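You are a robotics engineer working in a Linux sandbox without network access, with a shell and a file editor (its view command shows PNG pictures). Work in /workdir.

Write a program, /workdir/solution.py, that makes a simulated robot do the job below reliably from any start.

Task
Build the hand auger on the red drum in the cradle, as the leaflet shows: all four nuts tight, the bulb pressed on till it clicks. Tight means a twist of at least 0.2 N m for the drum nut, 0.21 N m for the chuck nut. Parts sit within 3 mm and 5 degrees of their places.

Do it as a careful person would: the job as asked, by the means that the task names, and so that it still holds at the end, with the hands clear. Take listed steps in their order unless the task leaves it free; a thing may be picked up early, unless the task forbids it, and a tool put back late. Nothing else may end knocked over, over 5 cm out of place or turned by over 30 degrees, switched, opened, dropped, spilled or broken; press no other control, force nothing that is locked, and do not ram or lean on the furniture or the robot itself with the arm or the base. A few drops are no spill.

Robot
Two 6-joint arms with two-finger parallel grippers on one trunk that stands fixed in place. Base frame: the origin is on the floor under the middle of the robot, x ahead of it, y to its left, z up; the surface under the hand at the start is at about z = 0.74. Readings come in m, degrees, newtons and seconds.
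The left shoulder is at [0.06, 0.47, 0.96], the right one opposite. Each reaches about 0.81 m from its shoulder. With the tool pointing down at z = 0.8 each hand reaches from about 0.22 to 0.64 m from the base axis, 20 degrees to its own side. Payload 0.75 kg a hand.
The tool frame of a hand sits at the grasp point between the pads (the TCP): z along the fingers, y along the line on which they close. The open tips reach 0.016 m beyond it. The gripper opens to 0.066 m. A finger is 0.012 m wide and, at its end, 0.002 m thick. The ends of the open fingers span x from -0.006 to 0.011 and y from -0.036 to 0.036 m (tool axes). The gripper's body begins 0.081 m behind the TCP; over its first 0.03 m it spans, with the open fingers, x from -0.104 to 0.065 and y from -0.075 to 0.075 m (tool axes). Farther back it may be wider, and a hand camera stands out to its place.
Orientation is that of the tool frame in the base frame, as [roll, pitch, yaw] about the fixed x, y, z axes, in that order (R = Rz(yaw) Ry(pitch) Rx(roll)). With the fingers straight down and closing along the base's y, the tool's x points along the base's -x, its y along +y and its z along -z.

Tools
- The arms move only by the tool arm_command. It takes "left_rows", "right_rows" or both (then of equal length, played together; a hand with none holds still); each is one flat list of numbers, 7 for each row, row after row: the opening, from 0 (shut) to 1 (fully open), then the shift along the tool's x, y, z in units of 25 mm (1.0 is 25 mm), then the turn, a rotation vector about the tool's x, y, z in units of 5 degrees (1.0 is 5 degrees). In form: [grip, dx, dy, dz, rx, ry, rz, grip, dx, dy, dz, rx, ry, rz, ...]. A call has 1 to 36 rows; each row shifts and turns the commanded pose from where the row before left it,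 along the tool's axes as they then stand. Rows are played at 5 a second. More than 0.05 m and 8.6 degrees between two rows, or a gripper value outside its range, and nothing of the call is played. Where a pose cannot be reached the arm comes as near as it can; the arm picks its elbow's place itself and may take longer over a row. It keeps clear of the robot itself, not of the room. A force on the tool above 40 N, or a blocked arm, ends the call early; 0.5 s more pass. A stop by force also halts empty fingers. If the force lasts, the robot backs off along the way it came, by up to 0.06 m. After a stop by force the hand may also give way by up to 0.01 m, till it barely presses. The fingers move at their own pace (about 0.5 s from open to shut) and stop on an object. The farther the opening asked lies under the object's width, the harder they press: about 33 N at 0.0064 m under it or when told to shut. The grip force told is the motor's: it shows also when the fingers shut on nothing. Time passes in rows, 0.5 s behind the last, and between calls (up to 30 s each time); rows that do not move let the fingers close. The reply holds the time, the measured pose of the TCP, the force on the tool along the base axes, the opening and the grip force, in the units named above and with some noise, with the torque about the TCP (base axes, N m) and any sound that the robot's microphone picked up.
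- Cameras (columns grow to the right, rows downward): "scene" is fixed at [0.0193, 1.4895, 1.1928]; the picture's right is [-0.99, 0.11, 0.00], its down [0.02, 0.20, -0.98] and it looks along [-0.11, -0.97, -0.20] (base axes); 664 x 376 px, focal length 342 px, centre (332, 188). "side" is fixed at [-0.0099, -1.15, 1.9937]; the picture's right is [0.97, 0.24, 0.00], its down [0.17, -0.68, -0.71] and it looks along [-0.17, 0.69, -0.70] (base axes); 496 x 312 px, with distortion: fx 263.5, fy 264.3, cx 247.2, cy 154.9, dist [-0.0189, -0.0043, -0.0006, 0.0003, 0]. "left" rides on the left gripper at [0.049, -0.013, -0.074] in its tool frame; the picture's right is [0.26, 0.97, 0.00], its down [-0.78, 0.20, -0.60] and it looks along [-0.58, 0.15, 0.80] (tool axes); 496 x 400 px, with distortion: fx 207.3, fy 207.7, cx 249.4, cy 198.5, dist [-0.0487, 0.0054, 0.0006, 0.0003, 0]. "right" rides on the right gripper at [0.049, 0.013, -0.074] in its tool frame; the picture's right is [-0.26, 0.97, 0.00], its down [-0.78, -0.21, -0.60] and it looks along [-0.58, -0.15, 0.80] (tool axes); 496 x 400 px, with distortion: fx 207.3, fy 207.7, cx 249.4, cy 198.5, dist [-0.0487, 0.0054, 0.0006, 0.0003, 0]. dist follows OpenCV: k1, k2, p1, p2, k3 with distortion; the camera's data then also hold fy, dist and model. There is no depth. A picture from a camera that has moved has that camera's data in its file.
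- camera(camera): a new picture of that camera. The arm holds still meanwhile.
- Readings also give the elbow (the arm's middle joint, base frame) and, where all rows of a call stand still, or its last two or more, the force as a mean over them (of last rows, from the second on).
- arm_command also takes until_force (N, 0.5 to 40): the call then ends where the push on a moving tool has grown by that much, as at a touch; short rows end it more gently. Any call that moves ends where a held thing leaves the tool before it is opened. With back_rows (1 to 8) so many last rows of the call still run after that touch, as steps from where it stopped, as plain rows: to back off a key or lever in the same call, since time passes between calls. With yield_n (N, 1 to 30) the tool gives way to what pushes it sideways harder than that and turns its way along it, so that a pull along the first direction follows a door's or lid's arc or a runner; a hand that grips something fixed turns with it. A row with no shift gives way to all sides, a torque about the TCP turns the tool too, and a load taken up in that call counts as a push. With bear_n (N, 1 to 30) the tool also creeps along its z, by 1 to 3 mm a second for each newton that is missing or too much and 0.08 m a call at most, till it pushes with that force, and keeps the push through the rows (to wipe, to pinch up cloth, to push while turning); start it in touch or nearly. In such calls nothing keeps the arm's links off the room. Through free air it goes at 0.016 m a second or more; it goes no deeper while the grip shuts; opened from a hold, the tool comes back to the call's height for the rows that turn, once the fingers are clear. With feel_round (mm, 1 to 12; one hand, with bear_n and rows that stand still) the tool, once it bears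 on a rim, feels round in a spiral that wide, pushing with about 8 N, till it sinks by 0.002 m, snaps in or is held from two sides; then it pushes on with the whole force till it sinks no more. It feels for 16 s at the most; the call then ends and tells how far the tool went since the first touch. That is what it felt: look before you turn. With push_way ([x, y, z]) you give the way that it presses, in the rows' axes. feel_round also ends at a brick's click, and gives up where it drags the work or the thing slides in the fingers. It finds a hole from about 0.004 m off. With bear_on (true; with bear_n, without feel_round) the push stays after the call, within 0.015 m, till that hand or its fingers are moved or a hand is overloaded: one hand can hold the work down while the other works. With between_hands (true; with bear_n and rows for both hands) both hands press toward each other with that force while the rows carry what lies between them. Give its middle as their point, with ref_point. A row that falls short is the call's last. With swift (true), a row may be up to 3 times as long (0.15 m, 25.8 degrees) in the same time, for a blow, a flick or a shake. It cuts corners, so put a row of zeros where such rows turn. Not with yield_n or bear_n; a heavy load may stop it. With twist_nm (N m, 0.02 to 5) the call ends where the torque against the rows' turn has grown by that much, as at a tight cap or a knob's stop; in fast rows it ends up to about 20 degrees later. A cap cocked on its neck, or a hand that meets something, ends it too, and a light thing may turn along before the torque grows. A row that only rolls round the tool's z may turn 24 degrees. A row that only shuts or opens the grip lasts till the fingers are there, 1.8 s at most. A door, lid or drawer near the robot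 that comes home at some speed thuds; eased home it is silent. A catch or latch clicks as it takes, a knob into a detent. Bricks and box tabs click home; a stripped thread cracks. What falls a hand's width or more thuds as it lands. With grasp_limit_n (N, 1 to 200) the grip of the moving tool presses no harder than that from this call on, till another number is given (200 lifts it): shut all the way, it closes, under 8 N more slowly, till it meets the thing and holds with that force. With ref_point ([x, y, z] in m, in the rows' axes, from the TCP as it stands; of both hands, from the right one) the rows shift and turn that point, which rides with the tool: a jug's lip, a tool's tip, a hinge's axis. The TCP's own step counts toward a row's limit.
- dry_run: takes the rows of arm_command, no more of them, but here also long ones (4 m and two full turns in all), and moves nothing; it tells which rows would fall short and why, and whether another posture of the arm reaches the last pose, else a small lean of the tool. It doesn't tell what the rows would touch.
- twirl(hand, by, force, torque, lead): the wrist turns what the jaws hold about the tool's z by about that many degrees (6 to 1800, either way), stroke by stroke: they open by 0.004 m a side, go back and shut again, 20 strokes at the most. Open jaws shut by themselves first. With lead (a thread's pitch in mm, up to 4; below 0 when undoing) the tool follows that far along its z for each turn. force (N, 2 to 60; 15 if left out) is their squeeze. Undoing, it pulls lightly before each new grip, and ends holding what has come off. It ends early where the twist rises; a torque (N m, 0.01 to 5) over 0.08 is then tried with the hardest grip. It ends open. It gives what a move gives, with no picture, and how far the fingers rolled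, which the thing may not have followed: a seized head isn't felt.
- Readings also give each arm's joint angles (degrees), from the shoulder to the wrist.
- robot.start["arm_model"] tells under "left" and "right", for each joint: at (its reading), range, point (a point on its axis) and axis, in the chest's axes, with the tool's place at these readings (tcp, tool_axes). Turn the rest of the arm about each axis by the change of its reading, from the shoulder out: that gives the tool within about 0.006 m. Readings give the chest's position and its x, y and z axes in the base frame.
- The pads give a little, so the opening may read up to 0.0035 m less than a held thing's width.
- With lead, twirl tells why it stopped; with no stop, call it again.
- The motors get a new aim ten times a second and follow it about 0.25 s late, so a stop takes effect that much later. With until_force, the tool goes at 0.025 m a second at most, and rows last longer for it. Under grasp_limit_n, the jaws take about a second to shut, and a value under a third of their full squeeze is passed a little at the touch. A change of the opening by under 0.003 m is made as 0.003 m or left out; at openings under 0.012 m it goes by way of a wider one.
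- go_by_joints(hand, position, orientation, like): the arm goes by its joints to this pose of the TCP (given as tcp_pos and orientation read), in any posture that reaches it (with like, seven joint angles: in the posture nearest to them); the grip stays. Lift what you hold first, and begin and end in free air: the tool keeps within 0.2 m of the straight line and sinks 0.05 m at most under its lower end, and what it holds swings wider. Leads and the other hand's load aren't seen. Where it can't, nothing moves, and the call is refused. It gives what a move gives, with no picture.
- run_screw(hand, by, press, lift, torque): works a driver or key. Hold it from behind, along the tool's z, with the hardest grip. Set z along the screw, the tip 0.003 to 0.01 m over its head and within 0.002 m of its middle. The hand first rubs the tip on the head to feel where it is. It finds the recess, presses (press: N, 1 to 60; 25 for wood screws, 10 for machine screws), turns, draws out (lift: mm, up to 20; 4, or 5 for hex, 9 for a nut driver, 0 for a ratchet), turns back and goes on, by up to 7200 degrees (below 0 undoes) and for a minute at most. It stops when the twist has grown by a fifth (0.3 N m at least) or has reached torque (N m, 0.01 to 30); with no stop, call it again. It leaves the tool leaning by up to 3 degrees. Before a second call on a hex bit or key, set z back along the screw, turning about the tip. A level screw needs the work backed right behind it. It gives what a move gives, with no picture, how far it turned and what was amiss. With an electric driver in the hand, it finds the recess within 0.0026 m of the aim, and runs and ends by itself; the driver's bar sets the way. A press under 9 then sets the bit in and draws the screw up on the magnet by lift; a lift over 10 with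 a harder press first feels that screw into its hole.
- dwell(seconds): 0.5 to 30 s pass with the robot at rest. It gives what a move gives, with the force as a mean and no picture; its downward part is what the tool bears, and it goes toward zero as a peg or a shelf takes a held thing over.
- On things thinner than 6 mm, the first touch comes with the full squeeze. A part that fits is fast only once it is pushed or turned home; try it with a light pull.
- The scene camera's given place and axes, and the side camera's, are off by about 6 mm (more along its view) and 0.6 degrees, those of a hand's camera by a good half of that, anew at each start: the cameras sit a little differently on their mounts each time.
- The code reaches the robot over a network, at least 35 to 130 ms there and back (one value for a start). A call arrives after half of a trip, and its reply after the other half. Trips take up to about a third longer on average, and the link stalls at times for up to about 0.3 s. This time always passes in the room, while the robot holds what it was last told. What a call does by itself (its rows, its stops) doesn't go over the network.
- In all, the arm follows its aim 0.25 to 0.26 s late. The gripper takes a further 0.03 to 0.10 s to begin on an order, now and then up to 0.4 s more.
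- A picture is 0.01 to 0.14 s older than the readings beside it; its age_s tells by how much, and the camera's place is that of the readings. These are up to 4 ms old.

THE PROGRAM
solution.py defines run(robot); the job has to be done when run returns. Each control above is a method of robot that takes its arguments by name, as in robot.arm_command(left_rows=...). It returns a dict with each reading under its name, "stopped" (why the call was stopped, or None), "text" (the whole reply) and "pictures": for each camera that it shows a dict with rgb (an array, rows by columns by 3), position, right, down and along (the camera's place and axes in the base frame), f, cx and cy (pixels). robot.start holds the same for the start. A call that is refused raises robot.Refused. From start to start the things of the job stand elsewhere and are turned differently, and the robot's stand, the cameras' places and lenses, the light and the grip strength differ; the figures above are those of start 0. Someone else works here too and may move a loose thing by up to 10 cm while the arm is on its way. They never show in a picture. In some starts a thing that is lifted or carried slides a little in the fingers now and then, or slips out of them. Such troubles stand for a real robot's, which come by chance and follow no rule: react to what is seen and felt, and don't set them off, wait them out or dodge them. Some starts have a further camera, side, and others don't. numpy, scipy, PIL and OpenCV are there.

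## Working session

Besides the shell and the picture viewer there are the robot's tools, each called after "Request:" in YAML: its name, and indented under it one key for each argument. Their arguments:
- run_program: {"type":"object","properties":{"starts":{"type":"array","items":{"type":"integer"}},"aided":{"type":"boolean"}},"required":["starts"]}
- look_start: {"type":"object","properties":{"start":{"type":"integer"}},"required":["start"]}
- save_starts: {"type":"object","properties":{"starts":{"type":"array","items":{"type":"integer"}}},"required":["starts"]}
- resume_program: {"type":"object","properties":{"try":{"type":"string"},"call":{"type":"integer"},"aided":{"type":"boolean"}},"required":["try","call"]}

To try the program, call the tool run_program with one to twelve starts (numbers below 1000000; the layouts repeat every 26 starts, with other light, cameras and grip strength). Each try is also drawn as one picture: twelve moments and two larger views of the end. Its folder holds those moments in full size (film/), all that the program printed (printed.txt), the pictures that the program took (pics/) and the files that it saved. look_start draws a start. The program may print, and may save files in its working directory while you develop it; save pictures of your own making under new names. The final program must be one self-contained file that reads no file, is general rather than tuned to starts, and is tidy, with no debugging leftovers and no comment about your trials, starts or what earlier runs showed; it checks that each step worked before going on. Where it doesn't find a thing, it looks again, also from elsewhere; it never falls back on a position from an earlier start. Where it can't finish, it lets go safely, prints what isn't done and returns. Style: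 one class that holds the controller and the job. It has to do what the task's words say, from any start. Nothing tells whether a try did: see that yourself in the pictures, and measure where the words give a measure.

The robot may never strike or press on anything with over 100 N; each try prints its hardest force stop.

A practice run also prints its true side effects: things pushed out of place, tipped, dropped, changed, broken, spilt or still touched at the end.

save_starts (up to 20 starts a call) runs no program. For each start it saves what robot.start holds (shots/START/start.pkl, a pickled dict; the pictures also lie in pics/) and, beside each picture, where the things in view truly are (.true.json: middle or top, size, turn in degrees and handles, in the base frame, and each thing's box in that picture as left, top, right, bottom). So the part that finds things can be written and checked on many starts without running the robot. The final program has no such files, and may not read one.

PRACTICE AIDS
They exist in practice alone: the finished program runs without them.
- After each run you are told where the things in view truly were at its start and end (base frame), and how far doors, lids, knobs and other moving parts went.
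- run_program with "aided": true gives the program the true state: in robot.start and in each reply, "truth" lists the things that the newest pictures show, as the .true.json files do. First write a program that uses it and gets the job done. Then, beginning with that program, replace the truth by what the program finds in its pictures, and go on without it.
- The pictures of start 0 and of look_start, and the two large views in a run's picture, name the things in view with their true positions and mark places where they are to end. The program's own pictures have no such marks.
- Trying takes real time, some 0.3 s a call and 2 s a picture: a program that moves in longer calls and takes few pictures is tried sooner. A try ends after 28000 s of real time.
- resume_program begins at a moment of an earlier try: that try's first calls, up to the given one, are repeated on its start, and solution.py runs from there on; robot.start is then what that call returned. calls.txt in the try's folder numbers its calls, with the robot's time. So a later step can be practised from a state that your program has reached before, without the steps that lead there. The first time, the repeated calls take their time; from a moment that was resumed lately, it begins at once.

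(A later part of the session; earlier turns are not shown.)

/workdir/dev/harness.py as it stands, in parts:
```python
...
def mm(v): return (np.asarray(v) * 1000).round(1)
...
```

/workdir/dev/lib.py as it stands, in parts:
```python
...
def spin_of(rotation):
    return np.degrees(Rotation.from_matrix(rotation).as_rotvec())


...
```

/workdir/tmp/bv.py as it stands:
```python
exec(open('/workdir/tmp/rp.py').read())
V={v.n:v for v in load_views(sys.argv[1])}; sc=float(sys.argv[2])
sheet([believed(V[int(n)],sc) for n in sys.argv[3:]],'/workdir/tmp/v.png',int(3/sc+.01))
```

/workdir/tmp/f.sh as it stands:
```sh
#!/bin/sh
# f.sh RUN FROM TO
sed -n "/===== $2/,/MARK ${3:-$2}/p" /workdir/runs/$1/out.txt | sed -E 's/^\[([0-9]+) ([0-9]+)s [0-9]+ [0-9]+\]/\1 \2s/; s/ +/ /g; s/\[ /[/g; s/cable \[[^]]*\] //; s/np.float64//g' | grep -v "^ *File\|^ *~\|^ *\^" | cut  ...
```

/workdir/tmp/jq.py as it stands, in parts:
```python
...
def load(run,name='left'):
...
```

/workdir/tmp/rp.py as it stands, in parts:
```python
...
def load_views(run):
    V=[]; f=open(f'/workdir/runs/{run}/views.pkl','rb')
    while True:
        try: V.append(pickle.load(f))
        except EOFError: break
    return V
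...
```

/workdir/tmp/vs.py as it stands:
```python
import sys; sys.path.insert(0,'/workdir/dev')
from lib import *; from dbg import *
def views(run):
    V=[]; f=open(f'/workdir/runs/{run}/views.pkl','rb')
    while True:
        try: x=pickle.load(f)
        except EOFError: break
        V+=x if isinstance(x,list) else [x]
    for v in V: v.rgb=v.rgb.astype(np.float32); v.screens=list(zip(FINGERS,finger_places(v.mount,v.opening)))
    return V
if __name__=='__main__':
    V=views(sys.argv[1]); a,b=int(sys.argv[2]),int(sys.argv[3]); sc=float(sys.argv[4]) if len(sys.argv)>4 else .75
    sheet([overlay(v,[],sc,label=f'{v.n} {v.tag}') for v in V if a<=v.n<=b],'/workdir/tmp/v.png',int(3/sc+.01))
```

Request:
run_program:
  starts: [31,33,34,36,38,40,41,42,46,55]
  aided: true

```text
start 31: the program ran to its end; ended at 1815 s after 906 calls; force stops 0; side effects: none; picture: runs/049_start31/film.png
truly, at the start (base frame, m): cable coil middle [0.53, 0.357, 0.838], turned 170.0 degrees; drum cover middle [0.33, 0.414, 0.804], turned 60.0 degrees; thrust ring middle [0.499, 0.016, 0.744], turned -148.0 degrees; pistol grip middle [0.571, 0.176, 0.763], turned 104.0 degrees; cable collet middle [0.297, 0.001, 0.747], turned 1.0 degrees; drum nut middle [0.278, 0.218, 0.747], turned 85.0 degrees; drum nut middle [0.312, 0.096, 0.747], turned -128.0 degrees; drum nut middle [0.286, -0.141, 0.747], turned 150.0 degrees; chuck nut middle [0.499, -0.169, 0.758], turned 169.0 degrees; auger bulb middle [0.384, 0.022, 0.772], turned 163.0 degrees; auger drum middle [0.438, 0.15, 0.787], turned -90.0 degrees; auger parts board middle [0.388, -0.06, 0.749], turned -94.0 degrees; thick washer middle [0.307, -0.269, 0.758], turned -90.0 degrees; short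 sleeve middle [0.367, -0.269, 0.762], turned -90.0 degrees; thick washer middle [0.307, -0.323, 0.758], turned -90.0 degrees; short sleeve middle [0.367, -0.323, 0.762], turned -90.0 degrees
truly, at the end (base frame, m): cable coil middle [0.424, 0.15, 0.882], turned 143.0 degrees; drum cover middle [0.438, 0.149, 0.866], turned -91.0 degrees; thrust ring middle [0.426, 0.149, 0.862], turned 180.0 degrees; pistol grip middle [0.408, 0.105, 0.889], turned -112.0 degrees; drum nut middle [0.508, 0.148, 0.814], turned -139.0 degrees; drum nut middle [0.382, 0.079, 0.814], turned -154.0 degrees; drum nut middle [0.385, 0.222, 0.814], turned 90.0 degrees; chuck nut middle [0.426, 0.15, 0.932], turned 50.0 degrees; auger bulb middle [0.424, 0.15, 0.993], turned 97.0 degrees; long sleeve middle [0.367, -0.431, 0.766], turned -90.0 degrees; thumb nut middle [0.307, -0.431, 0.756], turned -90.0 degrees; long sleeve middle [0.367, -0.377, 0.766], turned -90.0 degrees; thumb nut middle [0.307, -0.377, 0.756], turned -90.0 degrees; thick washer middle [0.307, -0.323, 0.758], turned -90.0 degrees; sleeve board middle [0.335, -0.35, 0.751], turned -90.0 degrees; short sleeve middle [0.367, -0.323, 0.762], turned -90.0 degrees
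steps done 20

start 33: the program ran to its end; ended at 2035 s after 999 calls; force stops 0; side effects: none; picture: runs/049_start33/film.png
truly, at the start (base frame, m): cable coil middle [0.584, 0.302, 0.838], turned -114.0 degrees; drum cover middle [0.369, 0.315, 0.804], turned -64.0 degrees; thrust ring middle [0.627, 0.086, 0.744], turned -46.0 degrees; pistol grip middle [0.565, -0.082, 0.763], turned 92.0 degrees; cable collet middle [0.361, 0.058, 0.747], turned -170.0 degrees; drum nut middle [0.308, 0.137, 0.747], turned -114.0 degrees; drum nut middle [0.656, -0.111, 0.747], turned -77.0 degrees; drum nut middle [0.465, -0.066, 0.747], turned -10.0 degrees; chuck nut middle [0.312, -0.055, 0.767], turned 33.0 degrees; auger bulb middle [0.345, 0.005, 0.763], turned 177.0 degrees; auger parts board middle [0.348, -0.129, 0.749], turned -91.0 degrees; auger drum middle [0.488, 0.1, 0.787], turned -90.0 degrees; thick washer middle [0.357, -0.319, 0.758], turned -90.0 degrees; short sleeve middle [0.417, -0.319, 0.762], turned -90.0 degrees; thick washer middle [0.357, -0.373, 0.758], turned -90.0 degrees; short sleeve middle [0.417, -0.373, 0.762], turned -90.0 degrees
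truly, at the end (base frame, m): cable coil middle [0.474, 0.098, 0.882], turned -142.0 degrees; drum cover middle [0.469, 0.11, 0.866], turned 29.0 degrees; thrust ring middle [0.475, 0.099, 0.862], turned 3.0 degrees; pistol grip middle [0.457, 0.055, 0.889], turned -112.0 degrees; drum nut middle [0.432, 0.029, 0.814], turned -149.0 degrees; drum nut middle [0.436, 0.172, 0.814], turned -125.0 degrees; drum nut middle [0.558, 0.097, 0.814], turned -132.0 degrees; chuck nut middle [0.475, 0.099, 0.932], turned 58.0 degrees; auger bulb middle [0.474, 0.098, 0.993], turned 103.0 degrees; thumb nut middle [0.357, -0.481, 0.756], turned -90.0 degrees; thumb nut middle [0.357, -0.427, 0.756], turned -90.0 degrees; long sleeve middle [0.417, -0.481, 0.766], turned -90.0 degrees; long sleeve middle [0.417, -0.427, 0.766], turned -90.0 degrees; thick washer middle [0.357, -0.373, 0.758], turned -90.0 degrees; sleeve board middle [0.385, -0.4, 0.751], turned -90.0 degrees; short sleeve middle [0.417, -0.373, 0.762], turned -90.0 degrees
truly, parts that move: light switch rocker turns from -7 (shut) to 7 (open) degrees: 7 at the start, 7 to 7 on the way, 7 at the end
steps done 20

start 34: the program ran to its end; ended at 1489 s after 665 calls; force stops 0; side effects: none; picture: runs/049_start34/film.png
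truly, at the start (base frame, m): cable coil middle [0.567, 0.314, 0.838], turned -96.0 degrees; drum cover middle [0.339, 0.32, 0.804], turned -22.0 degrees; thrust ring middle [0.322, 0.149, 0.744], turned -170.0 degrees; pistol grip middle [0.636, 0.067, 0.763], turned -102.0 degrees; cable collet middle [0.438, -0.256, 0.748], turned 177.0 degrees; drum nut middle [0.305, -0.239, 0.747], turned -115.0 degrees; drum nut middle [0.421, -0.199, 0.756], turned 7.0 degrees; drum nut middle [0.347, 0.088, 0.747], turned -116.0 degrees; chuck nut middle [0.56, -0.065, 0.758], turned 44.0 degrees; auger bulb middle [0.642, -0.048, 0.763], turned 151.0 degrees; auger drum middle [0.488, 0.1, 0.787], turned -90.0 degrees; auger parts board middle [0.455, -0.155, 0.749], turned -85.0 degrees; thick washer middle [0.357, -0.319, 0.758], turned -90.0 degrees; thick washer middle [0.357, -0.373, 0.758], turned -90.0 degrees; short sleeve middle [0.417, -0.373, 0.762], turned -90.0 degrees; sleeve board middle [0.385, -0.4, 0.751], turned -90.0 degrees
truly, at the end (base frame, m): cable coil middle [0.475, 0.099, 0.882], turned -123.0 degrees; drum cover middle [0.487, 0.098, 0.866], turned -92.0 degrees; thrust ring middle [0.475, 0.099, 0.862], turned -11.0 degrees; pistol grip middle [0.636, 0.067, 0.763], turned -102.0 degrees; cable collet middle [0.438, -0.256, 0.748], turned 177.0 degrees; drum nut middle [0.436, 0.172, 0.814], turned 96.0 degrees; drum nut middle [0.431, 0.029, 0.814], turned -141.0 degrees; drum nut middle [0.558, 0.097, 0.814], turned 36.0 degrees; chuck nut middle [0.56, -0.065, 0.758], turned 44.0 degrees; auger bulb middle [0.642, -0.048, 0.763], turned 151.0 degrees; thumb nut middle [0.357, -0.481, 0.756], turned -90.0 degrees; thumb nut middle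 [0.357, -0.427, 0.756], turned -90.0 degrees; long sleeve middle [0.417, -0.481, 0.766], turned -90.0 degrees; long sleeve middle [0.417, -0.427, 0.766], turned -90.0 degrees; thick washer middle [0.357, -0.373, 0.758], turned -90.0 degrees; sleeve board middle [0.385, -0.4, 0.751], turned -90.0 degrees
truly, parts that move: light switch rocker turns from -7 (shut) to 7 (open) degrees: 7 at the start, 7 to 7 on the way, 7 at the end
steps done 12

start 36: the program ran to its end; ended at 449 s after 219 calls; force stops 22, the hardest at 40 N; side effects: none; picture: runs/049_start36/film.png
truly, at the start (base frame, m): cable coil middle [0.579, 0.143, 0.838], turned 10.0 degrees; drum cover middle [0.363, 0.145, 0.804], turned 13.0 degrees; thrust ring middle [0.594, -0.119, 0.744], turned 150.0 degrees; pistol grip middle [0.565, -0.301, 0.763], turned -55.0 degrees; drum nut middle [0.279, -0.114, 0.747], turned 40.0 degrees; drum nut middle [0.465, -0.34, 0.747], turned 137.0 degrees; drum nut middle [0.317, -0.042, 0.747], turned -75.0 degrees; chuck nut middle [0.471, -0.281, 0.758], turned -134.0 degrees; auger bulb middle [0.356, -0.451, 0.763], turned -36.0 degrees; short sleeve middle [0.417, -0.519, 0.762], turned -90.0 degrees; auger parts board middle [0.348, -0.3, 0.749], turned -76.0 degrees; thick washer middle [0.357, -0.519, 0.758], turned -90.0 degrees; auger drum middle [0.488, -0.1, 0.787], turned -90.0 degrees; short sleeve middle [0.417, -0.573, 0.762], turned -90.0 degrees; thick washer middle [0.357, -0.573, 0.758], turned -90.0 degrees; field stack middle [0.56, -0.585, 0.763], turned -90.0 degrees
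truly, at the end (base frame, m): cable coil middle [0.617, 0.141, 0.838], turned -10.0 degrees; drum cover middle [0.363, 0.145, 0.804], turned 13.0 degrees; thrust ring middle [0.594, -0.119, 0.744], turned 150.0 degrees; pistol grip middle [0.565, -0.301, 0.763], turned -55.0 degrees; cable collet middle [0.299, -0.382, 0.748], turned -72.0 degrees; drum nut middle [0.279, -0.114, 0.747], turned 40.0 degrees; drum nut middle [0.317, -0.042, 0.747], turned -75.0 degrees; chuck nut middle [0.471, -0.281, 0.758], turned -134.0 degrees; auger bulb middle [0.356, -0.451, 0.763], turned -36.0 degrees; thick washer middle [0.357, -0.519, 0.758], turned -90.0 degrees; thick washer middle [0.357, -0.573, 0.758], turned -90.0 degrees; short sleeve middle [0.417, -0.519, 0.762], turned -90.0 degrees; short sleeve middle [0.417, -0.573, 0.762], turned -90.0 degrees; thumb nut middle [0.357, -0.627, 0.756], turned -90.0 degrees; sleeve board middle [0.385, -0.6, 0.751], turned -90.0 degrees; long sleeve middle [0.417, -0.627, 0.766], turned -90.0 degrees
truly, parts that move: light switch rocker turns from -7 (shut) to 7 (open) degrees: 7 at the start, 7 to 7 on the way, 7 at the end
steps done 2

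start 38: the program ran to its end; ended at 750 s after 310 calls; force stops 0; side effects: none; picture: runs/049_start38/film.png
truly, at the start (base frame, m): cable coil middle [0.57, 0.31, 0.838], turned 49.0 degrees; drum cover middle [0.381, 0.344, 0.804], turned -93.0 degrees; thrust ring middle [0.468, -0.025, 0.744], turned -67.0 degrees; pistol grip middle [0.619, 0.134, 0.763], turned -77.0 degrees; cable collet middle [0.462, -0.123, 0.747], turned -168.0 degrees; drum nut middle [0.346, 0.125, 0.747], turned -135.0 degrees; drum nut middle [0.293, -0.23, 0.747], turned 56.0 degrees; drum nut middle [0.468, -0.025, 0.752], turned -11.0 degrees; chuck nut middle [0.311, -0.077, 0.767], turned 76.0 degrees; auger bulb middle [0.285, 0.129, 0.763], turned 101.0 degrees; auger drum middle [0.488, 0.1, 0.787], turned -90.0 degrees; auger parts board middle [0.35, -0.115, 0.749], turned -90.0 degrees; thick washer middle [0.357, -0.319, 0.758], turned -90.0 degrees; short sleeve middle [0.417, -0.319, 0.762], turned -90.0 degrees; thick washer middle [0.357, -0.373, 0.758], turned -90.0 degrees; short sleeve middle [0.417, -0.373, 0.762], turned -90.0 degrees
truly, at the end (base frame, m): cable coil middle [0.475, 0.098, 0.882], turned 25.0 degrees; drum cover middle [0.469, 0.089, 0.866], turned 148.0 degrees; thrust ring middle [0.47, -0.024, 0.744], turned -66.0 degrees; pistol grip middle [0.619, 0.134, 0.763], turned -77.0 degrees; cable collet middle [0.462, -0.123, 0.747], turned -168.0 degrees; drum nut middle [0.436, 0.172, 0.814], turned -176.0 degrees; drum nut middle [0.558, 0.097, 0.814], turned 23.0 degrees; drum nut middle [0.47, -0.024, 0.752], turned -14.0 degrees; chuck nut middle [0.311, -0.077, 0.767], turned 76.0 degrees; auger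 bulb middle [0.285, 0.129, 0.763], turned 101.0 degrees; thumb nut middle [0.357, -0.481, 0.756], turned -90.0 degrees; thumb nut middle [0.357, -0.427, 0.756], turned -90.0 degrees; long sleeve middle [0.417, -0.481, 0.766], turned -90.0 degrees; long sleeve middle [0.417, -0.427, 0.766], turned -90.0 degrees; thick washer middle [0.357, -0.373, 0.758], turned -90.0 degrees; sleeve board middle [0.385, -0.4, 0.751], turned -90.0 degrees
steps done 7

start 40: the program ran to its end; ended at 560 s after 261 calls; force stops 0; side effects: none; picture: runs/049_start40/film.png
truly, at the start (base frame, m): cable coil middle [0.631, 0.38, 0.838], turned 25.0 degrees; drum cover middle [0.444, 0.43, 0.804], turned -176.0 degrees; thrust ring middle [0.613, 0.098, 0.744], turned -116.0 degrees; pistol grip middle [0.635, -0.046, 0.763], turned 145.0 degrees; cable collet middle [0.535, -0.158, 0.747], turned -86.0 degrees; drum nut middle [0.303, -0.022, 0.747], turned -73.0 degrees; drum nut middle [0.394, 0.055, 0.756], turned 43.0 degrees; drum nut middle [0.449, -0.159, 0.747], turned 97.0 degrees; chuck nut middle [0.391, 0.185, 0.758], turned -136.0 degrees; auger bulb middle [0.662, 0.242, 0.763], turned 157.0 degrees; auger parts board middle [0.425, -0.015, 0.749], turned -77.0 degrees; thick washer middle [0.407, -0.219, 0.758], turned -90.0 degrees; auger drum middle [0.538, 0.2, 0.787], turned -90.0 degrees; short sleeve middle [0.467, -0.219, 0.762], turned -90.0 degrees; thick washer middle [0.407, -0.273, 0.758], turned -90.0 degrees; short sleeve middle [0.467, -0.273, 0.762], turned -90.0 degrees
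truly, at the end (base frame, m): cable coil middle [0.631, 0.38, 0.838], turned 25.0 degrees; drum cover middle [0.444, 0.43, 0.804], turned -176.0 degrees; thrust ring middle [0.613, 0.098, 0.744], turned -116.0 degrees; pistol grip middle [0.635, -0.046, 0.763], turned 145.0 degrees; drum nut middle [0.394, 0.055, 0.756], turned 43.0 degrees; drum nut middle [0.449, -0.159, 0.747], turned 97.0 degrees; chuck nut middle [0.391, 0.185, 0.758], turned -136.0 degrees; auger bulb middle [0.662, 0.242, 0.763], turned 157.0 degrees; thumb nut middle [0.407, -0.381, 0.756], turned -90.0 degrees; long sleeve middle [0.467, -0.381, 0.766], turned -90.0 degrees; thumb nut middle [0.407, -0.327, 0.756], turned -90.0 degrees; long sleeve middle [0.467, -0.327, 0.766], turned -90.0 degrees; cooling fan middle [0.355, -0.65, 0.746], turned -90.0 degrees; thick washer middle [0.407, -0.273, 0.758], turned -90.0 degrees; sleeve board middle [0.435, -0.3, 0.751], turned -90.0 degrees; short sleeve middle [0.467, -0.273, 0.762], turned -90.0 degrees
steps done 0

start 41: the program ran to its end; ended at 3443 s after 1576 calls; force stops 0; side effects: none; picture: runs/049_start41/film.png
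truly, at the start (base frame, m): cable coil middle [0.575, 0.281, 0.838], turned -178.0 degrees; drum cover middle [0.356, 0.376, 0.804], turned -110.0 degrees; thrust ring middle [0.534, -0.085, 0.744], turned 137.0 degrees; pistol grip middle [0.699, -0.129, 0.763], turned -123.0 degrees; cable collet middle [0.562, -0.208, 0.747], turned 60.0 degrees; drum nut middle [0.374, 0.076, 0.747], turned 154.0 degrees; drum nut middle [0.528, -0.021, 0.747], turned -12.0 degrees; drum nut middle [0.325, 0.105, 0.747], turned 7.0 degrees; chuck nut middle [0.366, 0.164, 0.758], turned 101.0 degrees; auger bulb middle [0.613, 0.062, 0.763], turned 119.0 degrees; auger drum middle [0.487, 0.1, 0.787], turned -90.0 degrees; auger parts board middle [0.35, -0.115, 0.749], turned -90.0 degrees; thick washer middle [0.357, -0.319, 0.758], turned -90.0 degrees; short sleeve middle [0.417, -0.319, 0.762], turned -90.0 degrees; thick washer middle [0.357, -0.373, 0.758], turned -90.0 degrees; short sleeve middle [0.417, -0.373, 0.762], turned -90.0 degrees
truly, at the end (base frame, m): cable coil middle [0.476, 0.099, 0.882], turned 160.0 degrees; drum cover middle [0.468, 0.089, 0.866], turned 148.0 degrees; thrust ring middle [0.474, 0.1, 0.862], turned 85.0 degrees; pistol grip middle [0.765, -0.166, 0.763], turned -112.0 degrees; drum nut middle [0.431, 0.029, 0.814], turned 174.0 degrees; drum nut middle [0.435, 0.173, 0.814], turned -92.0 degrees; chuck nut middle [0.366, 0.164, 0.758], turned 101.0 degrees; auger bulb middle [0.278, 0.04, 0.763], turned -128.0 degrees; thumb nut middle [0.357, -0.481, 0.756], turned -90.0 degrees; thumb nut middle [0.357, -0.427, 0.756], turned -90.0 degrees; long sleeve middle [0.417, -0.481, 0.766], turned -90.0 degrees; long sleeve middle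 [0.417, -0.427, 0.766], turned -90.0 degrees; thick washer middle [0.357, -0.373, 0.758], turned -90.0 degrees; sleeve board middle [0.385, -0.4, 0.751], turned -90.0 degrees; short sleeve middle [0.417, -0.373, 0.762], turned -90.0 degrees; thick washer middle [0.357, -0.319, 0.758], turned -90.0 degrees
steps done 12

start 42: the program ran to its end; ended at 2275 s after 1182 calls; force stops 2, the hardest at 40 N; side effects: none; picture: runs/049_start42/film.png
truly, at the start (base frame, m): cable coil middle [0.611, 0.325, 0.838], turned 0.0 degrees; drum cover middle [0.404, 0.257, 0.804], turned 173.0 degrees; thrust ring middle [0.344, 0.062, 0.744], turned 131.0 degrees; pistol grip middle [0.544, -0.124, 0.763], turned 94.0 degrees; cable collet middle [0.328, -0.145, 0.747], turned -131.0 degrees; drum nut middle [0.419, -0.149, 0.756], turned 64.0 degrees; drum nut middle [0.385, -0.295, 0.747], turned 175.0 degrees; drum nut middle [0.583, -0.243, 0.747], turned -1.0 degrees; chuck nut middle [0.42, 0.034, 0.758], turned -75.0 degrees; auger bulb middle [0.384, 0.13, 0.763], turned 166.0 degrees; auger drum middle [0.538, 0.05, 0.787], turned -90.0 degrees; auger parts board middle [0.407, -0.167, 0.749], turned -91.0 degrees; thick washer middle [0.407, -0.369, 0.758], turned -90.0 degrees; short sleeve middle [0.467, -0.369, 0.762], turned -90.0 degrees; thick washer middle [0.407, -0.423, 0.758], turned -90.0 degrees; short sleeve middle [0.467, -0.423, 0.762], turned -90.0 degrees
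truly, at the end (base frame, m): cable coil middle [0.524, 0.049, 0.882], turned -28.0 degrees; drum cover middle [0.519, 0.061, 0.866], turned 28.0 degrees; thrust ring middle [0.525, 0.049, 0.862], turned 15.0 degrees; pistol grip middle [0.507, 0.005, 0.889], turned -111.0 degrees; drum nut middle [0.481, -0.021, 0.814], turned -172.0 degrees; drum nut middle [0.608, 0.047, 0.814], turned -90.0 degrees; drum nut middle [0.486, 0.122, 0.814], turned -84.0 degrees; chuck nut middle [0.525, 0.05, 0.932], turned 140.0 degrees; auger bulb middle [0.524, 0.049, 0.993], turned 49.0 degrees; thumb nut middle [0.407, -0.477, 0.756], turned -90.0 degrees; thick washer middle [0.407, -0.423, 0.758], turned -90.0 degrees; thumb nut middle [0.407, -0.531, 0.756], turned -90.0 degrees; thick washer middle [0.407, -0.369, 0.758], turned -90.0 degrees; long sleeve middle [0.467, -0.477, 0.766], turned -90.0 degrees; sleeve board middle [0.435, -0.45, 0.751], turned -90.0 degrees; long sleeve middle [0.467, -0.531, 0.766], turned -90.0 degrees
steps done 20

start 46: the program ran to its end; ended at 2071 s after 1051 calls; force stops 0; side effects: none; picture: runs/049_start46/film.png
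truly, at the start (base frame, m): cable coil middle [0.542, 0.186, 0.838], turned -123.0 degrees; drum cover middle [0.338, 0.22, 0.804], turned 6.0 degrees; thrust ring middle [0.578, -0.315, 0.744], turned 42.0 degrees; pistol grip middle [0.513, -0.165, 0.763], turned -52.0 degrees; cable collet middle [0.702, -0.265, 0.747], turned -38.0 degrees; drum nut middle [0.425, -0.172, 0.747], turned -159.0 degrees; drum nut middle [0.391, -0.332, 0.747], turned 102.0 degrees; drum nut middle [0.352, 0.064, 0.747], turned 71.0 degrees; chuck nut middle [0.283, -0.344, 0.758], turned -99.0 degrees; auger bulb middle [0.322, -0.073, 0.763], turned 18.0 degrees; auger drum middle [0.488, 0.0, 0.787], turned -90.0 degrees; auger parts board middle [0.35, -0.215, 0.749], turned -90.0 degrees; thick washer middle [0.357, -0.419, 0.758], turned -90.0 degrees; short sleeve middle [0.417, -0.419, 0.762], turned -90.0 degrees; thick washer middle [0.357, -0.473, 0.758], turned -90.0 degrees; short sleeve middle [0.417, -0.473, 0.762], turned -90.0 degrees
truly, at the end (base frame, m): cable coil middle [0.475, -0.001, 0.882], turned -141.0 degrees; drum cover middle [0.469, -0.011, 0.866], turned 148.0 degrees; thrust ring middle [0.476, 0.0, 0.862], turned -36.0 degrees; pistol grip middle [0.458, -0.045, 0.889], turned -112.0 degrees; drum nut middle [0.431, -0.071, 0.814], turned -131.0 degrees; drum nut middle [0.436, 0.072, 0.814], turned -155.0 degrees; drum nut middle [0.558, -0.003, 0.815], turned 83.0 degrees; chuck nut middle [0.475, 0.0, 0.932], turned -2.0 degrees; auger bulb middle [0.475, -0.001, 0.993], turned 145.0 degrees; thick washer middle [0.357, -0.473, 0.758], turned -90.0 degrees; thick washer middle [0.357, -0.419, 0.758], turned -90.0 degrees; thumb nut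 middle [0.357, -0.527, 0.756], turned -90.0 degrees; short sleeve middle [0.417, -0.473, 0.762], turned -90.0 degrees; long sleeve middle [0.417, -0.527, 0.766], turned -90.0 degrees; short sleeve middle [0.417, -0.419, 0.762], turned -90.0 degrees; sleeve board middle [0.385, -0.5, 0.751], turned -90.0 degrees
steps done 20

start 55: the program ran to its end; ended at 2108 s after 1031 calls; force stops 0; side effects: none; picture: runs/049_start55/film.png
truly, at the start (base frame, m): cable coil middle [0.584, 0.179, 0.838], turned -95.0 degrees; drum cover middle [0.349, 0.228, 0.804], turned -7.0 degrees; thrust ring middle [0.615, -0.079, 0.744], turned -98.0 degrees; pistol grip middle [0.594, -0.179, 0.763], turned -11.0 degrees; cable collet middle [0.341, -0.049, 0.747], turned -5.0 degrees; drum nut middle [0.337, 0.066, 0.747], turned -15.0 degrees; drum nut middle [0.353, -0.201, 0.757], turned -98.0 degrees; drum nut middle [0.468, -0.32, 0.747], turned 158.0 degrees; chuck nut middle [0.484, -0.237, 0.758], turned 8.0 degrees; auger bulb middle [0.485, -0.15, 0.763], turned 144.0 degrees; auger parts board middle [0.328, -0.242, 0.749], turned -97.0 degrees; auger drum middle [0.488, 0.0, 0.787], turned -90.0 degrees; thick washer middle [0.357, -0.419, 0.758], turned -90.0 degrees; short sleeve middle [0.417, -0.419, 0.762], turned -90.0 degrees; thick washer middle [0.357, -0.473, 0.758], turned -90.0 degrees; short sleeve middle [0.417, -0.473, 0.762], turned -90.0 degrees
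truly, at the end (base frame, m): cable coil middle [0.475, -0.002, 0.882], turned -116.0 degrees; drum cover middle [0.468, -0.012, 0.866], turned 148.0 degrees; thrust ring middle [0.475, -0.001, 0.862], turned 112.0 degrees; pistol grip middle [0.457, -0.045, 0.889], turned -112.0 degrees; drum nut middle [0.558, -0.003, 0.814], turned 179.0 degrees; drum nut middle [0.436, 0.073, 0.814], turned -15.0 degrees; drum nut middle [0.431, -0.071, 0.814], turned -59.0 degrees; chuck nut middle [0.475, -0.001, 0.932], turned -153.0 degrees; auger bulb middle [0.475, -0.002, 0.993], turned 48.0 degrees; thick washer middle [0.357, -0.473, 0.758], turned -90.0 degrees; thick washer middle [0.357, -0.419, 0.758], turned -90.0 degrees; thumb nut middle [0.357, -0.527, 0.756], turned -90.0 degrees; short sleeve middle [0.417, -0.473, 0.762], turned -90.0 degrees; long sleeve middle [0.417, -0.527, 0.766], turned -90.0 degrees; short sleeve middle [0.417, -0.419, 0.762], turned -90.0 degrees; thumb nut middle [0.357, -0.581, 0.756], turned -90.0 degrees
steps done 20
```

```bash
cd /workdir; sort -n tmp/mem.txt | tail -1; tail -qn1 runs/049_*/out.txt | tr '\n' ' '; echo; python3 tmp/ny.py 049_start31 049_start33 049_start34 049_start41 049_start42 049_start46 049_start55 | cut -c1-260; echo; sh tmp/f.sh 049_start40 00 00 260
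```

```text
2644
[906 1815s 2096 194] end MB 474 [999 2035s 2431 310] end MB 503 [665 1489s 1979 316] end MB 518 [219 449s 1023 209] end MB 405 [310 750s 1112 138] end MB 493 [261 560s 1244 344] end MB 337 [1576 3443s 3784 1328] end MB 518 [1182 2276s 2524 250] end MB 488 [1051 2071s 2676 241] end MB 438 [1031 2108s 2539 343] end MB 477 
049_start31
   0 05:820/-120(0) 06:814/-129(-2) 07:814/-128(0) 07:814/-127(0) 08:814/-133(0) 08:814/-136(1) 10:814/-137(1) 10:814/-138(0) 10:814/-139(-1) 12:814/-138(0) 16:814/-139(-1)
   1 06:820/108(-2) 07:814/113(0) 08:814/114(1) 09:814/113(1) 09:814/93(0) 09:814/92(0) 10:814/91(0) 10:814/90(-1) 11:814/89(-1) 11:814/90(-1) 15:814/91(0) 16:814/90(-1)
   2 07:820/-134(0) 08:814/-137(0) 08:814/-136(1) 09:814/-137(0) 10:814/-136(1) 10:814/-150(0) 10:814/-153(-1) 11:814/-154(-1) 12:814/-153(0) 16:814/-154(-1)
   3 15:938/99(0) 16:932/50(-1)
049_start33
   0 05:820/-104(0) 06:814/-107(-1) 07:814/-106(-1) 08:814/-105(0) 08:814/-122(-1) 08:814/-130(-1) 08:814/-129(0) 09:814/-132(-1)
   1 06:820/-96(-1) 07:814/-104(-1) 08:814/-103(0) 08:814/-104(-1) 08:814/-103(0) 09:814/-104(-1) 09:814/-118(-1) 09:814/-124(-1) 10:814/-125(-1)
   2 07:820/-120(-1) 08:814/-128(0) 08:814/-129(-1) 08:814/-130(-1) 08:814/-129(0) 09:814/-130(-1) 10:814/-145(-1) 10:814/-148(-1) 11:814/-149(-1)
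   3 15:938/117(-1) 16:932/58(-1)
049_start34
   0 05:820/65(0) 06:814/61(-2) 06:814/62(-1) 07:814/61(-2) 08:814/63(0) 08:814/43(0) 08:814/39(-1) 09:814/37(0) 09:814/36(-1)
   1 06:820/122(-1) 07:814/112(-2) 08:814/114(0) 08:814/112(-1) 08:814/114(0) 09:814/113(0) 09:814/101(-1) 09:814/98(-2) 10:814/96(-2)
   2 07:820/-110(-1) 08:814/-113(0) 08:814/-115(-1) 08:814/-113(0) 09:814/-114(0) 09:814/-115(-2) 10:814/-137(-2) 10:814/-138(-2) 10:814/-140(-2) 11:814/-141(-2)
   3 
049_start41
   0 05:820/-152(0) 06:814/-158(-2) 06:814/-157(-2) 07:814/-156(-1) 08:814/-177(-1) 08:814/-179(-1) 09:814/179(-1)
   1 06:820/-67(-2) 07:814/-83(-2) 09:814/-88(-2) 09:814/-90(-2) 11:814/-92(-2)
   2 07:820/-159(-1) 08:814/-167(0) 08:814/-168(-1) 08:814/-169(-1) 10:814/178(-2) 10:814/177(-2) 11:814/173(-2) 11:814/174(-2)
   3 
049_start42
   0 05:820/-64(0) 06:814/-74(-2) 07:814/-73(-2) 08:814/-72(0) 08:814/-78(0) 08:814/-80(0) 08:814/-87(-1) 08:814/-88(-1) 08:814/-87(0) 08:814/-88(-1) 09:814/-90(-2) 09:814/-89(-1) 09:814/-90(-2)
   1 06:820/-56(-1) 07:819/80(-2) 07:819/81(-1) 08:819/82(0) 08:819/81(-1) 08:819/82(0) 09:819/56(0) 09:819/30(0) 09:819/4(0) 09:816/73(-2) 09:816/48(-2) 09:816/22(-1) 09:816/-5(-1) 09:814/-71(-2) 09:814/-82(-2) 09:814/-83(-2) 10:814/-84(-2)
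   2 07:820/-142(-1) 08:814/-148(0) 08:814/-149(-1) 08:814/-148(0) 09:814/-150(-2) 09:814/-149(-1) 09:814/-150(-2) 10:814/-165(-2) 10:814/-169(-2) 10:814/-171(-2) 11:814/-172(-2)
   3 15:938/-156(-2) 16:932/140(-2)
049_start46
   0 05:820/-60(1) 06:815/172(2) 07:815/169(-2) 08:815/170(0) 08:815/160(2) 08:815/148(2) 08:815/136(1) 08:815/124(1) 08:815/110(2) 08:815/101(2) 09:815/87(2) 09:815/84(-1) 09:815/83(-2) 10:815/84(-1) 15:815/85(0) 16:815/83(-2)
   1 06:820/-121(2) 07:814/-130(-2) 08:814/-128(0) 08:814/-127(2) 08:814/-128(1) 08:814/-127(1) 09:814/-148(-1) 09:814/-150(-1) 09:814/-151(-2) 09:814/-152(-2) 09:814/-153(-2) 09:814/-154(-2) 10:814/-155(-2) 11:814/-154(-1) 16:814/-155(-2)
   2 07:820/-107(-2) 08:814/-112(0) 08:814/-111(2) 08:814/-112(1) 08:814/-111(1) 09:814/-113(-1) 09:814/-114(-1) 10:814/-125(-1) 10:814/-129(-1) 11:814/-130(-1) 16:814/-131(-2)
   3 15:938/45(0) 16:932/-2(-2)
049_start55
   0 05:820/-157(-1) 06:814/-169(-2) 06:814/-168(0) 07:814/-169(-2) 08:814/-167(0) 08:814/-175(1) 08:814/-176(0) 08:814/-177(-1) 09:814/-180(-1) 09:814/179(-2) 10:814/180(-1) 11:814/179(-2) 15:814/180(-1) 16:814/179(-2)
   1 06:820/15(0) 07:814/8(-2) 08:814/10(0) 08:814/8(-1) 09:814/9(-1) 09:814/-12(-2) 09:814/-13(-2) 09:814/-14(-2) 10:814/-15(-2) 15:814/-14(-1) 16:814/-15(-2)
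   2 07:820/-36(-2) 08:814/-43(0) 08:814/-42(1) 08:814/-43(0) 08:814/-44(-1) 09:814/-45(-2) 10:814/-53(-2) 10:814/-58(-1) 11:814/-59(-2)
   3 15:938/-108(-1) 16:932/-153(-2)

0 0s ===== 00prepare
44 58s drum e[-8. 28. 0.] (array([518. , 227.9, 803.5]), (4.45)) 1
44 58s locate 12 coil 0.39 NONE | cover 0.54 e[-11. 9. 4.] | nut 0.60 e[10. 8. -6.] | nut 0.46 e[12. 13. -0.] | nut 0.44 e[8. 16. -13.] | ring 0.48 e[14. -464. 1.] | grip 0.32 NONE | collet 0.56 e[11. 8. -2.] | chuck 0.53 e[197. -554. 1.] | bulb 0.44 up76 e[-9
70 116s locate 24 coil 0.40 NONE | cover 0.57 e[-11. 9. 4.] | nut 0.78 e[10. 8. -6.] | nut 0.58 e[6. 8. 0.] | nut 0.49 e[13. 13. -2.] | ring 0.45 e[32. -472. -4.] | grip 0.42 up89 e[27. 22. -5.] | collet 0.76 e[10. 7. -2.] | chuck 0.52 up88 e[171. -644. -5.] |
96 178s locate 36 coil 0.40 NONE | cover 0.62 e[-9. 13. -0.] | nut 0.74 e[9. 8. -0.] | nut 0.65 e[5. 11. -1.] | nut 0.56 e[6. 10. -0.] | ring 0.44 e[13. -464. -0.] | grip 0.58 up92 e[22. 20. -2.] | collet 0.83 e[11. 7. -2.] | chuck 0.48 e[377. -484. 3.] | bulb
102 219s TROUBLE the drum is not seen well enough ['prepare', 'gauge_arm']
102 219s recover [None, None]
148 283s locate 12 coil 0.36 NONE | cover 0.54 e[-9. 9. 4.] | nut 0.51 e[-12. 15. 0.] | nut 0.55 e[-7. 18. -2.] | nut 0.39 NONE | ring 0.44 e[-57. -538. -2.] | grip 0.53 up90 e[11. 32. -5.] | collet 0.67 e[-6. 19. -2.] | chuck 0.47 e[215. -532. -1.] | bulb 0.5
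174 343s locate 24 coil 0.39 NONE | cover 0.56 e[-9. 10. 4.] | nut 0.78 e[-7. 18. -2.] | nut 0.55 e[-12. 15. 1.] | nut 0.43 e[127. -110. -3.] | ring 0.45 e[148. -458. 1.] | grip 0.63 e[8. 25. -13.] | collet 0.74 e[-6. 18. -0.] | chuck 0.46 e[189. -542. 3.] | b
200 405s locate 36 coil 0.39 NONE | cover 0.63 e[-9. 11. 2.] | nut 0.84 e[-6. 18. -3.] | nut 0.48 e[-13. 15. 0.] | nut 0.40 e[127. -110. -2.] | ring 0.43 e[148. -455. -0.] | grip 0.76 e[1. 24. -9.] | collet 0.85 e[-5. 18. -2.] | chuck 0.51 e[187. -540. -0.] | 
206 446s TROUBLE the drum is not seen well enough ['prepare', 'gauge_arm']
206 446s recover [None, None]
252 510s locate 12 coil 0.64 e[0. -1. -6.] | cover 0.87 e[1. 1. -0.] | nut 0.43 e[-1. 3. -0.] | nut 0.33 NONE | nut 0.33 NONE | ring 0.62 e[-3. 1. -0.] | grip 0.59 e[10. -10. -18.] | collet 0.56 e[239. -202. 2.] | chuck 0.46 e[198. -568. -1.] | bulb 0.43 e[-27
258 551s TROUBLE the drum is not seen well enough ['prepare', 'gauge_arm']
Stopped: the drum is not seen well enough. Not done: find the parts; move hemmed-in parts; lay the coil in; move hemmed-in parts; put the cover on; run drum nut 1 down; run drum nut 2 down; run drum nut 3 down; tighten drum nut 1; tighten drum nut 2; tighten d
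258 551s recover [None, None]
261 560s end MB 337
```

```bash
cd /workdir; sh tmp/f.sh 049_start36 00 02 200 | cut -c1-200 | awk '/stopped/{n++; if(n>4){next}} {print}'; echo; sh tmp/f.sh 049_start34 12 12 200
```

```text
0 0s ===== 00prepare
60 73s drum e[1. -0. 0.] (array([476.8, -100.5, 803.1]), (0.58)) 2
60 73s locate 12 coil 0.41 e[7. -8. -4.] | cover 0.57 e[-0. -19. 4.] | nut 0.76 e[4. -2. 0.] | nut 0.64 e[4. -2. -0.] | nut 0.51 e[2. -8. 2.] | ring 0.47 e[3. -0. 2.] | grip 0.80 e[1. -1. -0.] | colle
86 133s locate 24 coil 0.51 e[6. -8. -4.] | cover 0.55 e[1. -14. 3.] | nut 0.68 e[4. -0. 1.] | nut 0.61 e[3. -4. 0.] | nut 0.58 e[2. -4. -2.] | ring 0.51 e[2. -1. 2.] | grip 0.72 e[3. 0. 2.] | collet 
112 195s locate 36 coil 0.51 e[6. -8. -4.] | cover 0.61 e[-1. -16. -6.] | nut 0.74 e[4. -2. -2.] | nut 0.74 e[4. -2. -2.] | nut 0.72 e[3. -1. -1.] | ring 0.80 e[3. -1. -5.] | grip 0.77 e[2. -0. -4.] |
142 292s locate 12 coil 0.68 e[-4. 5. -1.] | cover 0.93 e[-2. 1. 2.] | nut 0.91 e[-1. 2. -1.] | nut 0.87 e[0. 2. -1.] | nut 0.78 e[2. 4. 1.] | ring 0.67 e[0. 4. -1.] | grip 0.82 e[0. 4. 1.] | collet 0
142 292s MARK 00
142 292s ===== 01gather
142 292s MARK 01
142 292s ===== 02seat_coil coil
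146 331s find coil moved [0. 1. 1.] 0.61 e[-4. 6. 0.]
146 331s plan coil [576. 149. 740.] left cost 1.37 hold 0 tilt 50 az 35 direct
148 336s confirm True [-0.2 -1.5 0. ] [0.74] e[-4. 4. 0.]
150 338s confirm True [-1.6 -1.3 -0.7] [0.6 0.68] e[-6. 3. -1.]
154 342s grasp 1.8 0.84 open 0.0054 33.0 lean [-0.5 -0.8] e[-5. 3. -1.]
 [155] stopped: stopped in row 14 (left hand): the force on the tool passed its limit at 40 N (the readings are from
 [156] stopped: stopped in row 6 (left hand): the force on the tool passed its limit at 40 N (the readings are from 
 [157] stopped: stopped in row 3 (left hand): the force on the tool passed its limit at 40 N (the readings are from 
157 349s TROUBLE the arm does not get where it should ['seat_coil', 'present', 'bring', 'bring', 'travel']
157 349s recover ['coil', None]
 [158] stopped: stopped in row 5 (left hand): the force on the tool passed its limit at 40 N (the readings are from 
162 357s lower [0.7 -0.2 0.9] -> [-2.1 1.2 -39.9] foot z -32.3 F [4.2, -6.2, 0.0]
170 372s find coil moved [12. 12. 1.] 0.62 e[-4. 5. 0.]
170 372s plan coil [586. 158. 740.] left cost 1.37 hold 0 tilt 50 az 35 direct
172 376s confirm True [0.2 -0.9 -0.9] [0.65] e[-4. 4. -1.]
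174 378s confirm True [-1.2 -1.2 0.5] [0.67 0.78] e[-5. 3. -0.]
179 384s grasp 0.8 0.84 open 0.0054 32.8 lean [-0.2 -0.3] e[-4. 4. 0.]
182 391s TROUBLE the arm does not get where it should ['seat_coil', 'present', 'bring', 'bring', 'travel']
182 391s recover ['coil', None]
188 399s lower [-0.3 0.2 0.5] -> [-2.1 -0.6 -21.5] foot z -54.6 F [-2.0, 3.0, -1.1]
196 414s find coil moved [17. -10. -3.] 0.61 e[-6. 7. -4.]
196 414s plan coil [602. 146. 736.] left cost 1.38 hold 0 tilt 50 az 25 direct
198 418s confirm True [0.4 -2.7 1.6] [0.88] e[-5. 5. -2.]
200 420s confirm True [-0.8 -0.7 1.5] [0.64 0.96] e[-6. 4. -1.]
206 426s grasp 0.7 0.95 open 0.0054 33.1 lean [0.5 -0.8] e[-5. 4. 2.]
209 433s TROUBLE the arm does not get where it should ['seat_coil', 'present', 'bring', 'bring', 'travel']
Stopped: the arm does not get where it should. Not done: lay the coil in; move hemmed-in parts; put the cover on; run drum nut 1 down; run drum nut 2 down; run drum nut 3 down; tighten drum nut 1; tig
209 433s recover ['coil', None]
215 442s lower [0.2 0.5 -0.5] -> [-2.3 -2. -16.2] foot z -51.4 F [7.9, -7.6, 7.9]
219 449s end MB 405

644 1406s ===== 12slide_on grip
648 1420s find grip moved [0. -2. 1.] 0.64 e[2. -4. 2.]
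648 1420s TROUBLE there is no way to grip the grip ['slide_on', 'present', 'fetch', 'plan', 'plan']
648 1420s recover [None, None]
655 1447s find grip moved [-1. 0. -0.] 0.63 e[2. -3. 1.]
655 1447s TROUBLE there is no way to grip the grip ['slide_on', 'present', 'fetch', 'plan', 'plan']
655 1447s recover [None, None]
662 1474s find grip moved [1. -0. -1.] 0.63 e[2. -4. 0.]
662 1474s TROUBLE there is no way to grip the grip ['slide_on', 'present', 'fetch', 'plan', 'plan']
Stopped: there is no way to grip the grip. Not done: put the pistol grip on; point the pistol grip as in the leaflet; put the collet on; put the chuck nut on; tighten the chuck nut; put the bulb on; p
662 1474s recover [None, None]
665 1489s end MB 518
```

```bash
cd /workdir; python3 tmp/vs.py 049_start40 1 44 0.6; python3 - <<'E'
exec(open('/workdir/tmp/rp.py').read())
V=load_views('049_start40')
for v in V:
    if v.n in (44,98,100,102,202,204,206): print(v.n,v.arm,v.q.round(),v.offsets.round(3), mm(v.mount[:3,3]), spin_of(v.mount[:3,:3]).round(1))
print([ (v.n,v.arm[0]) for v in V][:45])
E
```

```text
44 right [21.  3. 99.  0. 79. 20.] [0. 0. 0. 0. 0. 0. 0. 0. 0. 0. 0. 0.] [ 49.7  10.7 -77.9] [-25.3 -33.5 100.8]
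98 right [ 23.  55.  32.  54.  82. -66.] [ 0. -0.  0. -0. -0.  0.  0. -0. -0.  0.  0.  0.] [ 49.7  10.7 -77.9] [-25.3 -33.5 100.8]
100 right [56. 53. 56. -1. 16. -0.] [ 0.511 -0.262 -0.189  1.339  0.65  -0.142 -0.     0.     0.    -0.005 -0.004 -0.001] [ 49.7  10.7 -77.9] [-25.3 -33.5 100.8]
102 right [56. 50. 41. -2. 48.  0.] [ 0.511 -0.262 -0.189  1.339  0.65  -0.142 -0.     0.     0.    -0.005 -0.004 -0.001] [ 49.7  10.7 -77.9] [-25.3 -33.5 100.8]
202 right [ 22.  56.  30.  53.  83. -66.] [ 0.712 -0.017  0.084  1.32   0.517 -0.358 -0.001  0.     0.    -0.004 -0.002 -0.002] [ 49.7  10.9 -77.9] [-25.2 -33.6 100.8]
204 right [55. 52. 57. -1. 14.  1.] [ 0.154 -3.977  6.575  0.326 -0.666 -0.23   0.    -0.003 -0.001  0.148 -0.158 -0.002] [ 49.7  10.9 -77.9] [-25.2 -33.6 100.8]
206 right [56. 53. 38. -1. 47.  1.] [ 0.154 -3.977  6.575  0.326 -0.666 -0.23   0.    -0.003 -0.001  0.148 -0.158 -0.002] [ 49.7  10.9 -77.9] [-25.2 -33.6 100.8]
[(4, 'l'), (6, 'l'), (8, 'l'), (13, 'r'), (15, 'r'), (17, 'r'), (21, 'l'), (23, 'l'), (25, 'l'), (27, 'l'), (29, 'l'), (31, 'l'), (34, 'r'), (36, 'r'), (38, 'r'), (40, 'r'), (42, 'r'), (44, 'r'), (47, 'l'), (49, 'l'), (51, 'l'), (53, 'l'), (55, 'l'), (57, 'l'), (60, 'r'), (62, 'r'), (64, 'r'), (66, 'r'), (68, 'r'), (70, 'r'), (73, 'l'), (75, 'l'), (77, 'l'), (79, 'l'), (81, 'l'), (83, 'l'), (86, 'r'), (88, 'r'), (90, 'r'), (92, 'r'), (94, 'r'), (96, 'r'), (98, 'r'), (100, 'r'), (102, 'r')]
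```

View /workdir/tmp/v.png

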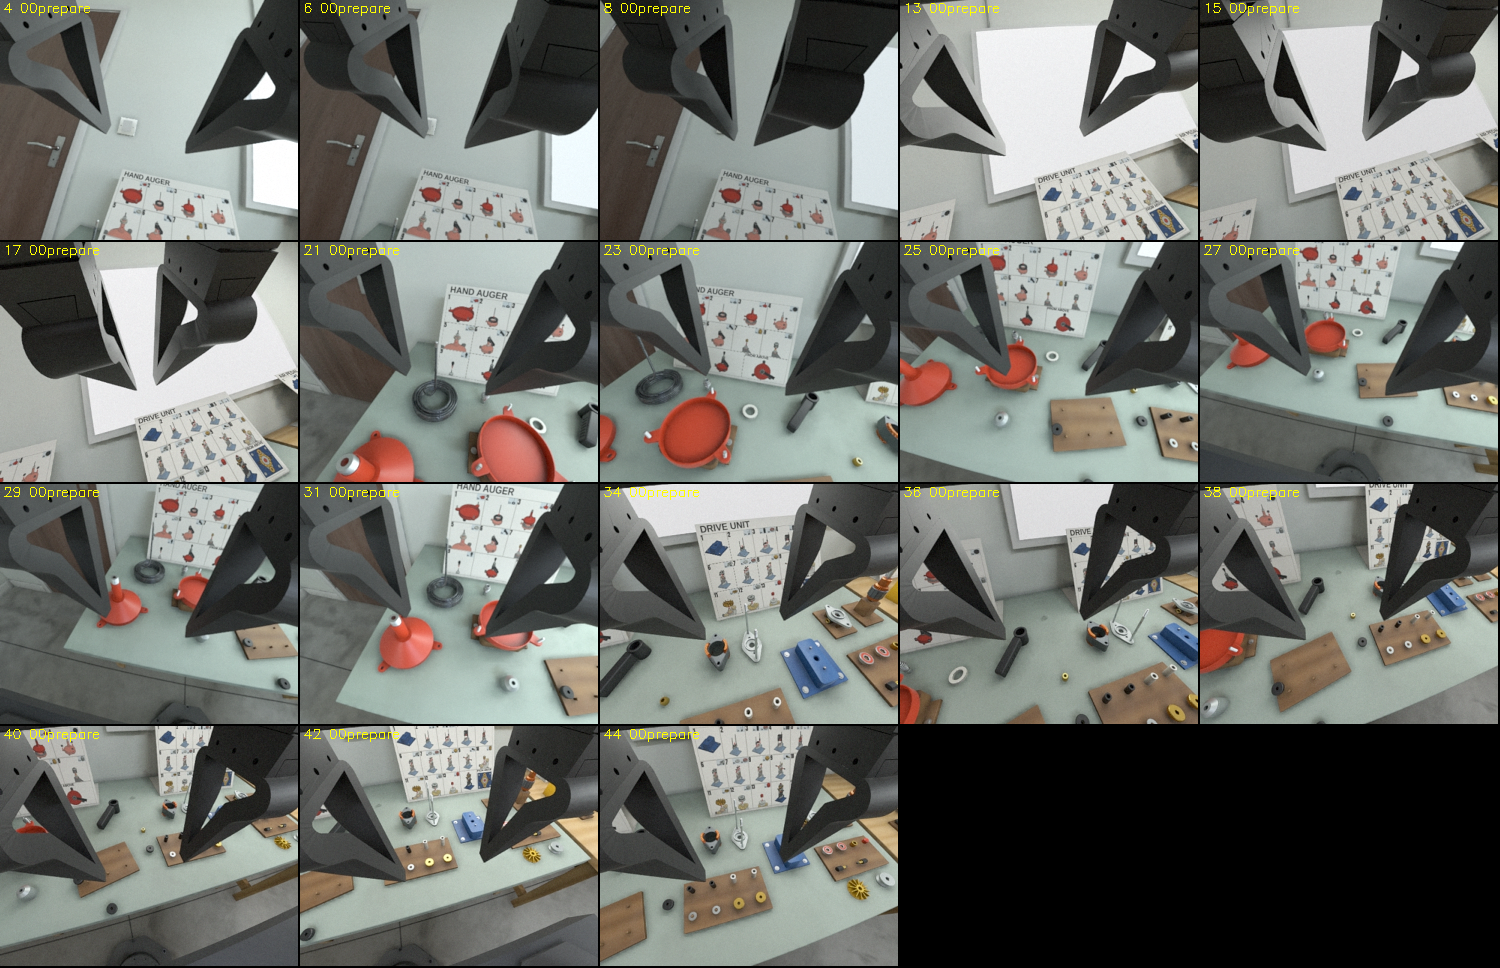

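```bash
cd /workdir; cat > tmp/lg.py <<'E'
import pickle, sys
L=pickle.load(open(f'/workdir/runs/{sys.argv[1]}/log.pkl','rb'))
for e in L:
    if int(sys.argv[2])<=e['n']<=int(sys.argv[3]):
        r=e['r']; kw=e['kw']
        if e['name']=='camera': print(e['n'],'camera',kw['camera']); continue
        a='right' if 'right_rows' in kw else 'left'
        print(e['n'],a[0],len(kw[a+'_rows'])//7,*[r.get(a+k) for k in ('_tcp_pos','_orientation','_force','_ft_torque','_opening','_joint angles')],(r['stopped'] or '')[:20])
E
python3 tmp/lg.py 049_start36 152 162; python3 tmp/bv.py 049_start36 1 144 146 154 168 170 179
```

```text
152 l 4 [0.5686, 0.1347, 0.9179] [-174.9, 48.8, -141.4] [-1.1, 0.4, 3.4] [0.0, 0.21, 0.15] 0.0054 [47.5, 50.2, 0.0, 50.8, -50.1, 74.8, 95.8] 
153 l 7 [0.5703, 0.1339, 0.9408] [-175.8, 49.1, -142.0] [8.3, -7.2, -16.2] [-0.15, -0.16, -0.27] 0.0054 [47.5, 50.0, 0.0, 46.8, -49.7, 77.9, 92.2] 
154 camera left
155 l 25 [0.5591, 0.087, 1.0435] [179.3, 44.7, -164.6] [-10.1, 11.6, -8.2] [-0.22, -0.02, -0.17] 0.0054 [49.2, 50.2, 0.0, 24.6, -40.0, 84.6, 61.2] stopped in row 14 (l
156 l 18 [0.5567, 0.0753, 1.0292] [177.4, 43.4, -169.8] [0.1, 0.1, -3.1] [-0.13, 0.1, -0.01] 0.0054 [49.7, 50.6, 0.0, 25.8, -38.4, 82.7, 58.7] stopped in row 6 (le
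157 l 16 [0.5559, 0.0759, 1.0046] [175.3, 42.2, -170.7] [-2.0, 2.6, -3.2] [0.05, -0.03, 0.13] 0.0054 [49.7, 51.0, 0.0, 29.5, -38.5, 81.4, 60.4] stopped in row 3 (le
158 l 7 [0.5642, 0.0978, 0.9747] [177.0, 44.4, -160.4] [-18.9, 21.0, -10.2] [-0.22, -0.22, -0.19] 0.0054 [48.7, 51.1, 0.0, 35.9, -42.7, 80.1, 72.2] stopped in row 5 (le
159 l 5 [0.5666, 0.1181, 0.9424] [178.0, 46.7, -152.7] [-14.6, 16.2, -8.6] [-0.19, -0.09, -0.11] 0.0054 [48.1, 51.3, 0.0, 42.9, -46.6, 78.5, 83.0] stopped in row 5 (le
160 l 4 [0.5678, 0.131, 0.9327] [-180.0, 47.9, -146.8] [-15.4, 18.1, -8.2] [-0.22, -0.15, -0.23] 0.0054 [47.6, 51.3, 0.0, 45.3, -48.2, 78.8, 88.7] stopped in row 4 (le
161 l 4 [0.5792, 0.1285, 0.9584] [179.3, 48.8, -147.4] [-20.0, 22.0, -8.7] [-0.23, -0.2, -0.23] 0.0054 [47.1, 54.7, 0.0, 34.2, -48.3, 83.7, 82.3] 
162 l 6 [0.5811, 0.1273, 0.9512] [179.8, 49.1, -147.2] [4.2, -6.2, 0.0] [0.08, 0.21, 0.24] 0.0054 [47.1, 55.0, 0.0, 35.2, -48.7, 82.5, 83.5] 
```

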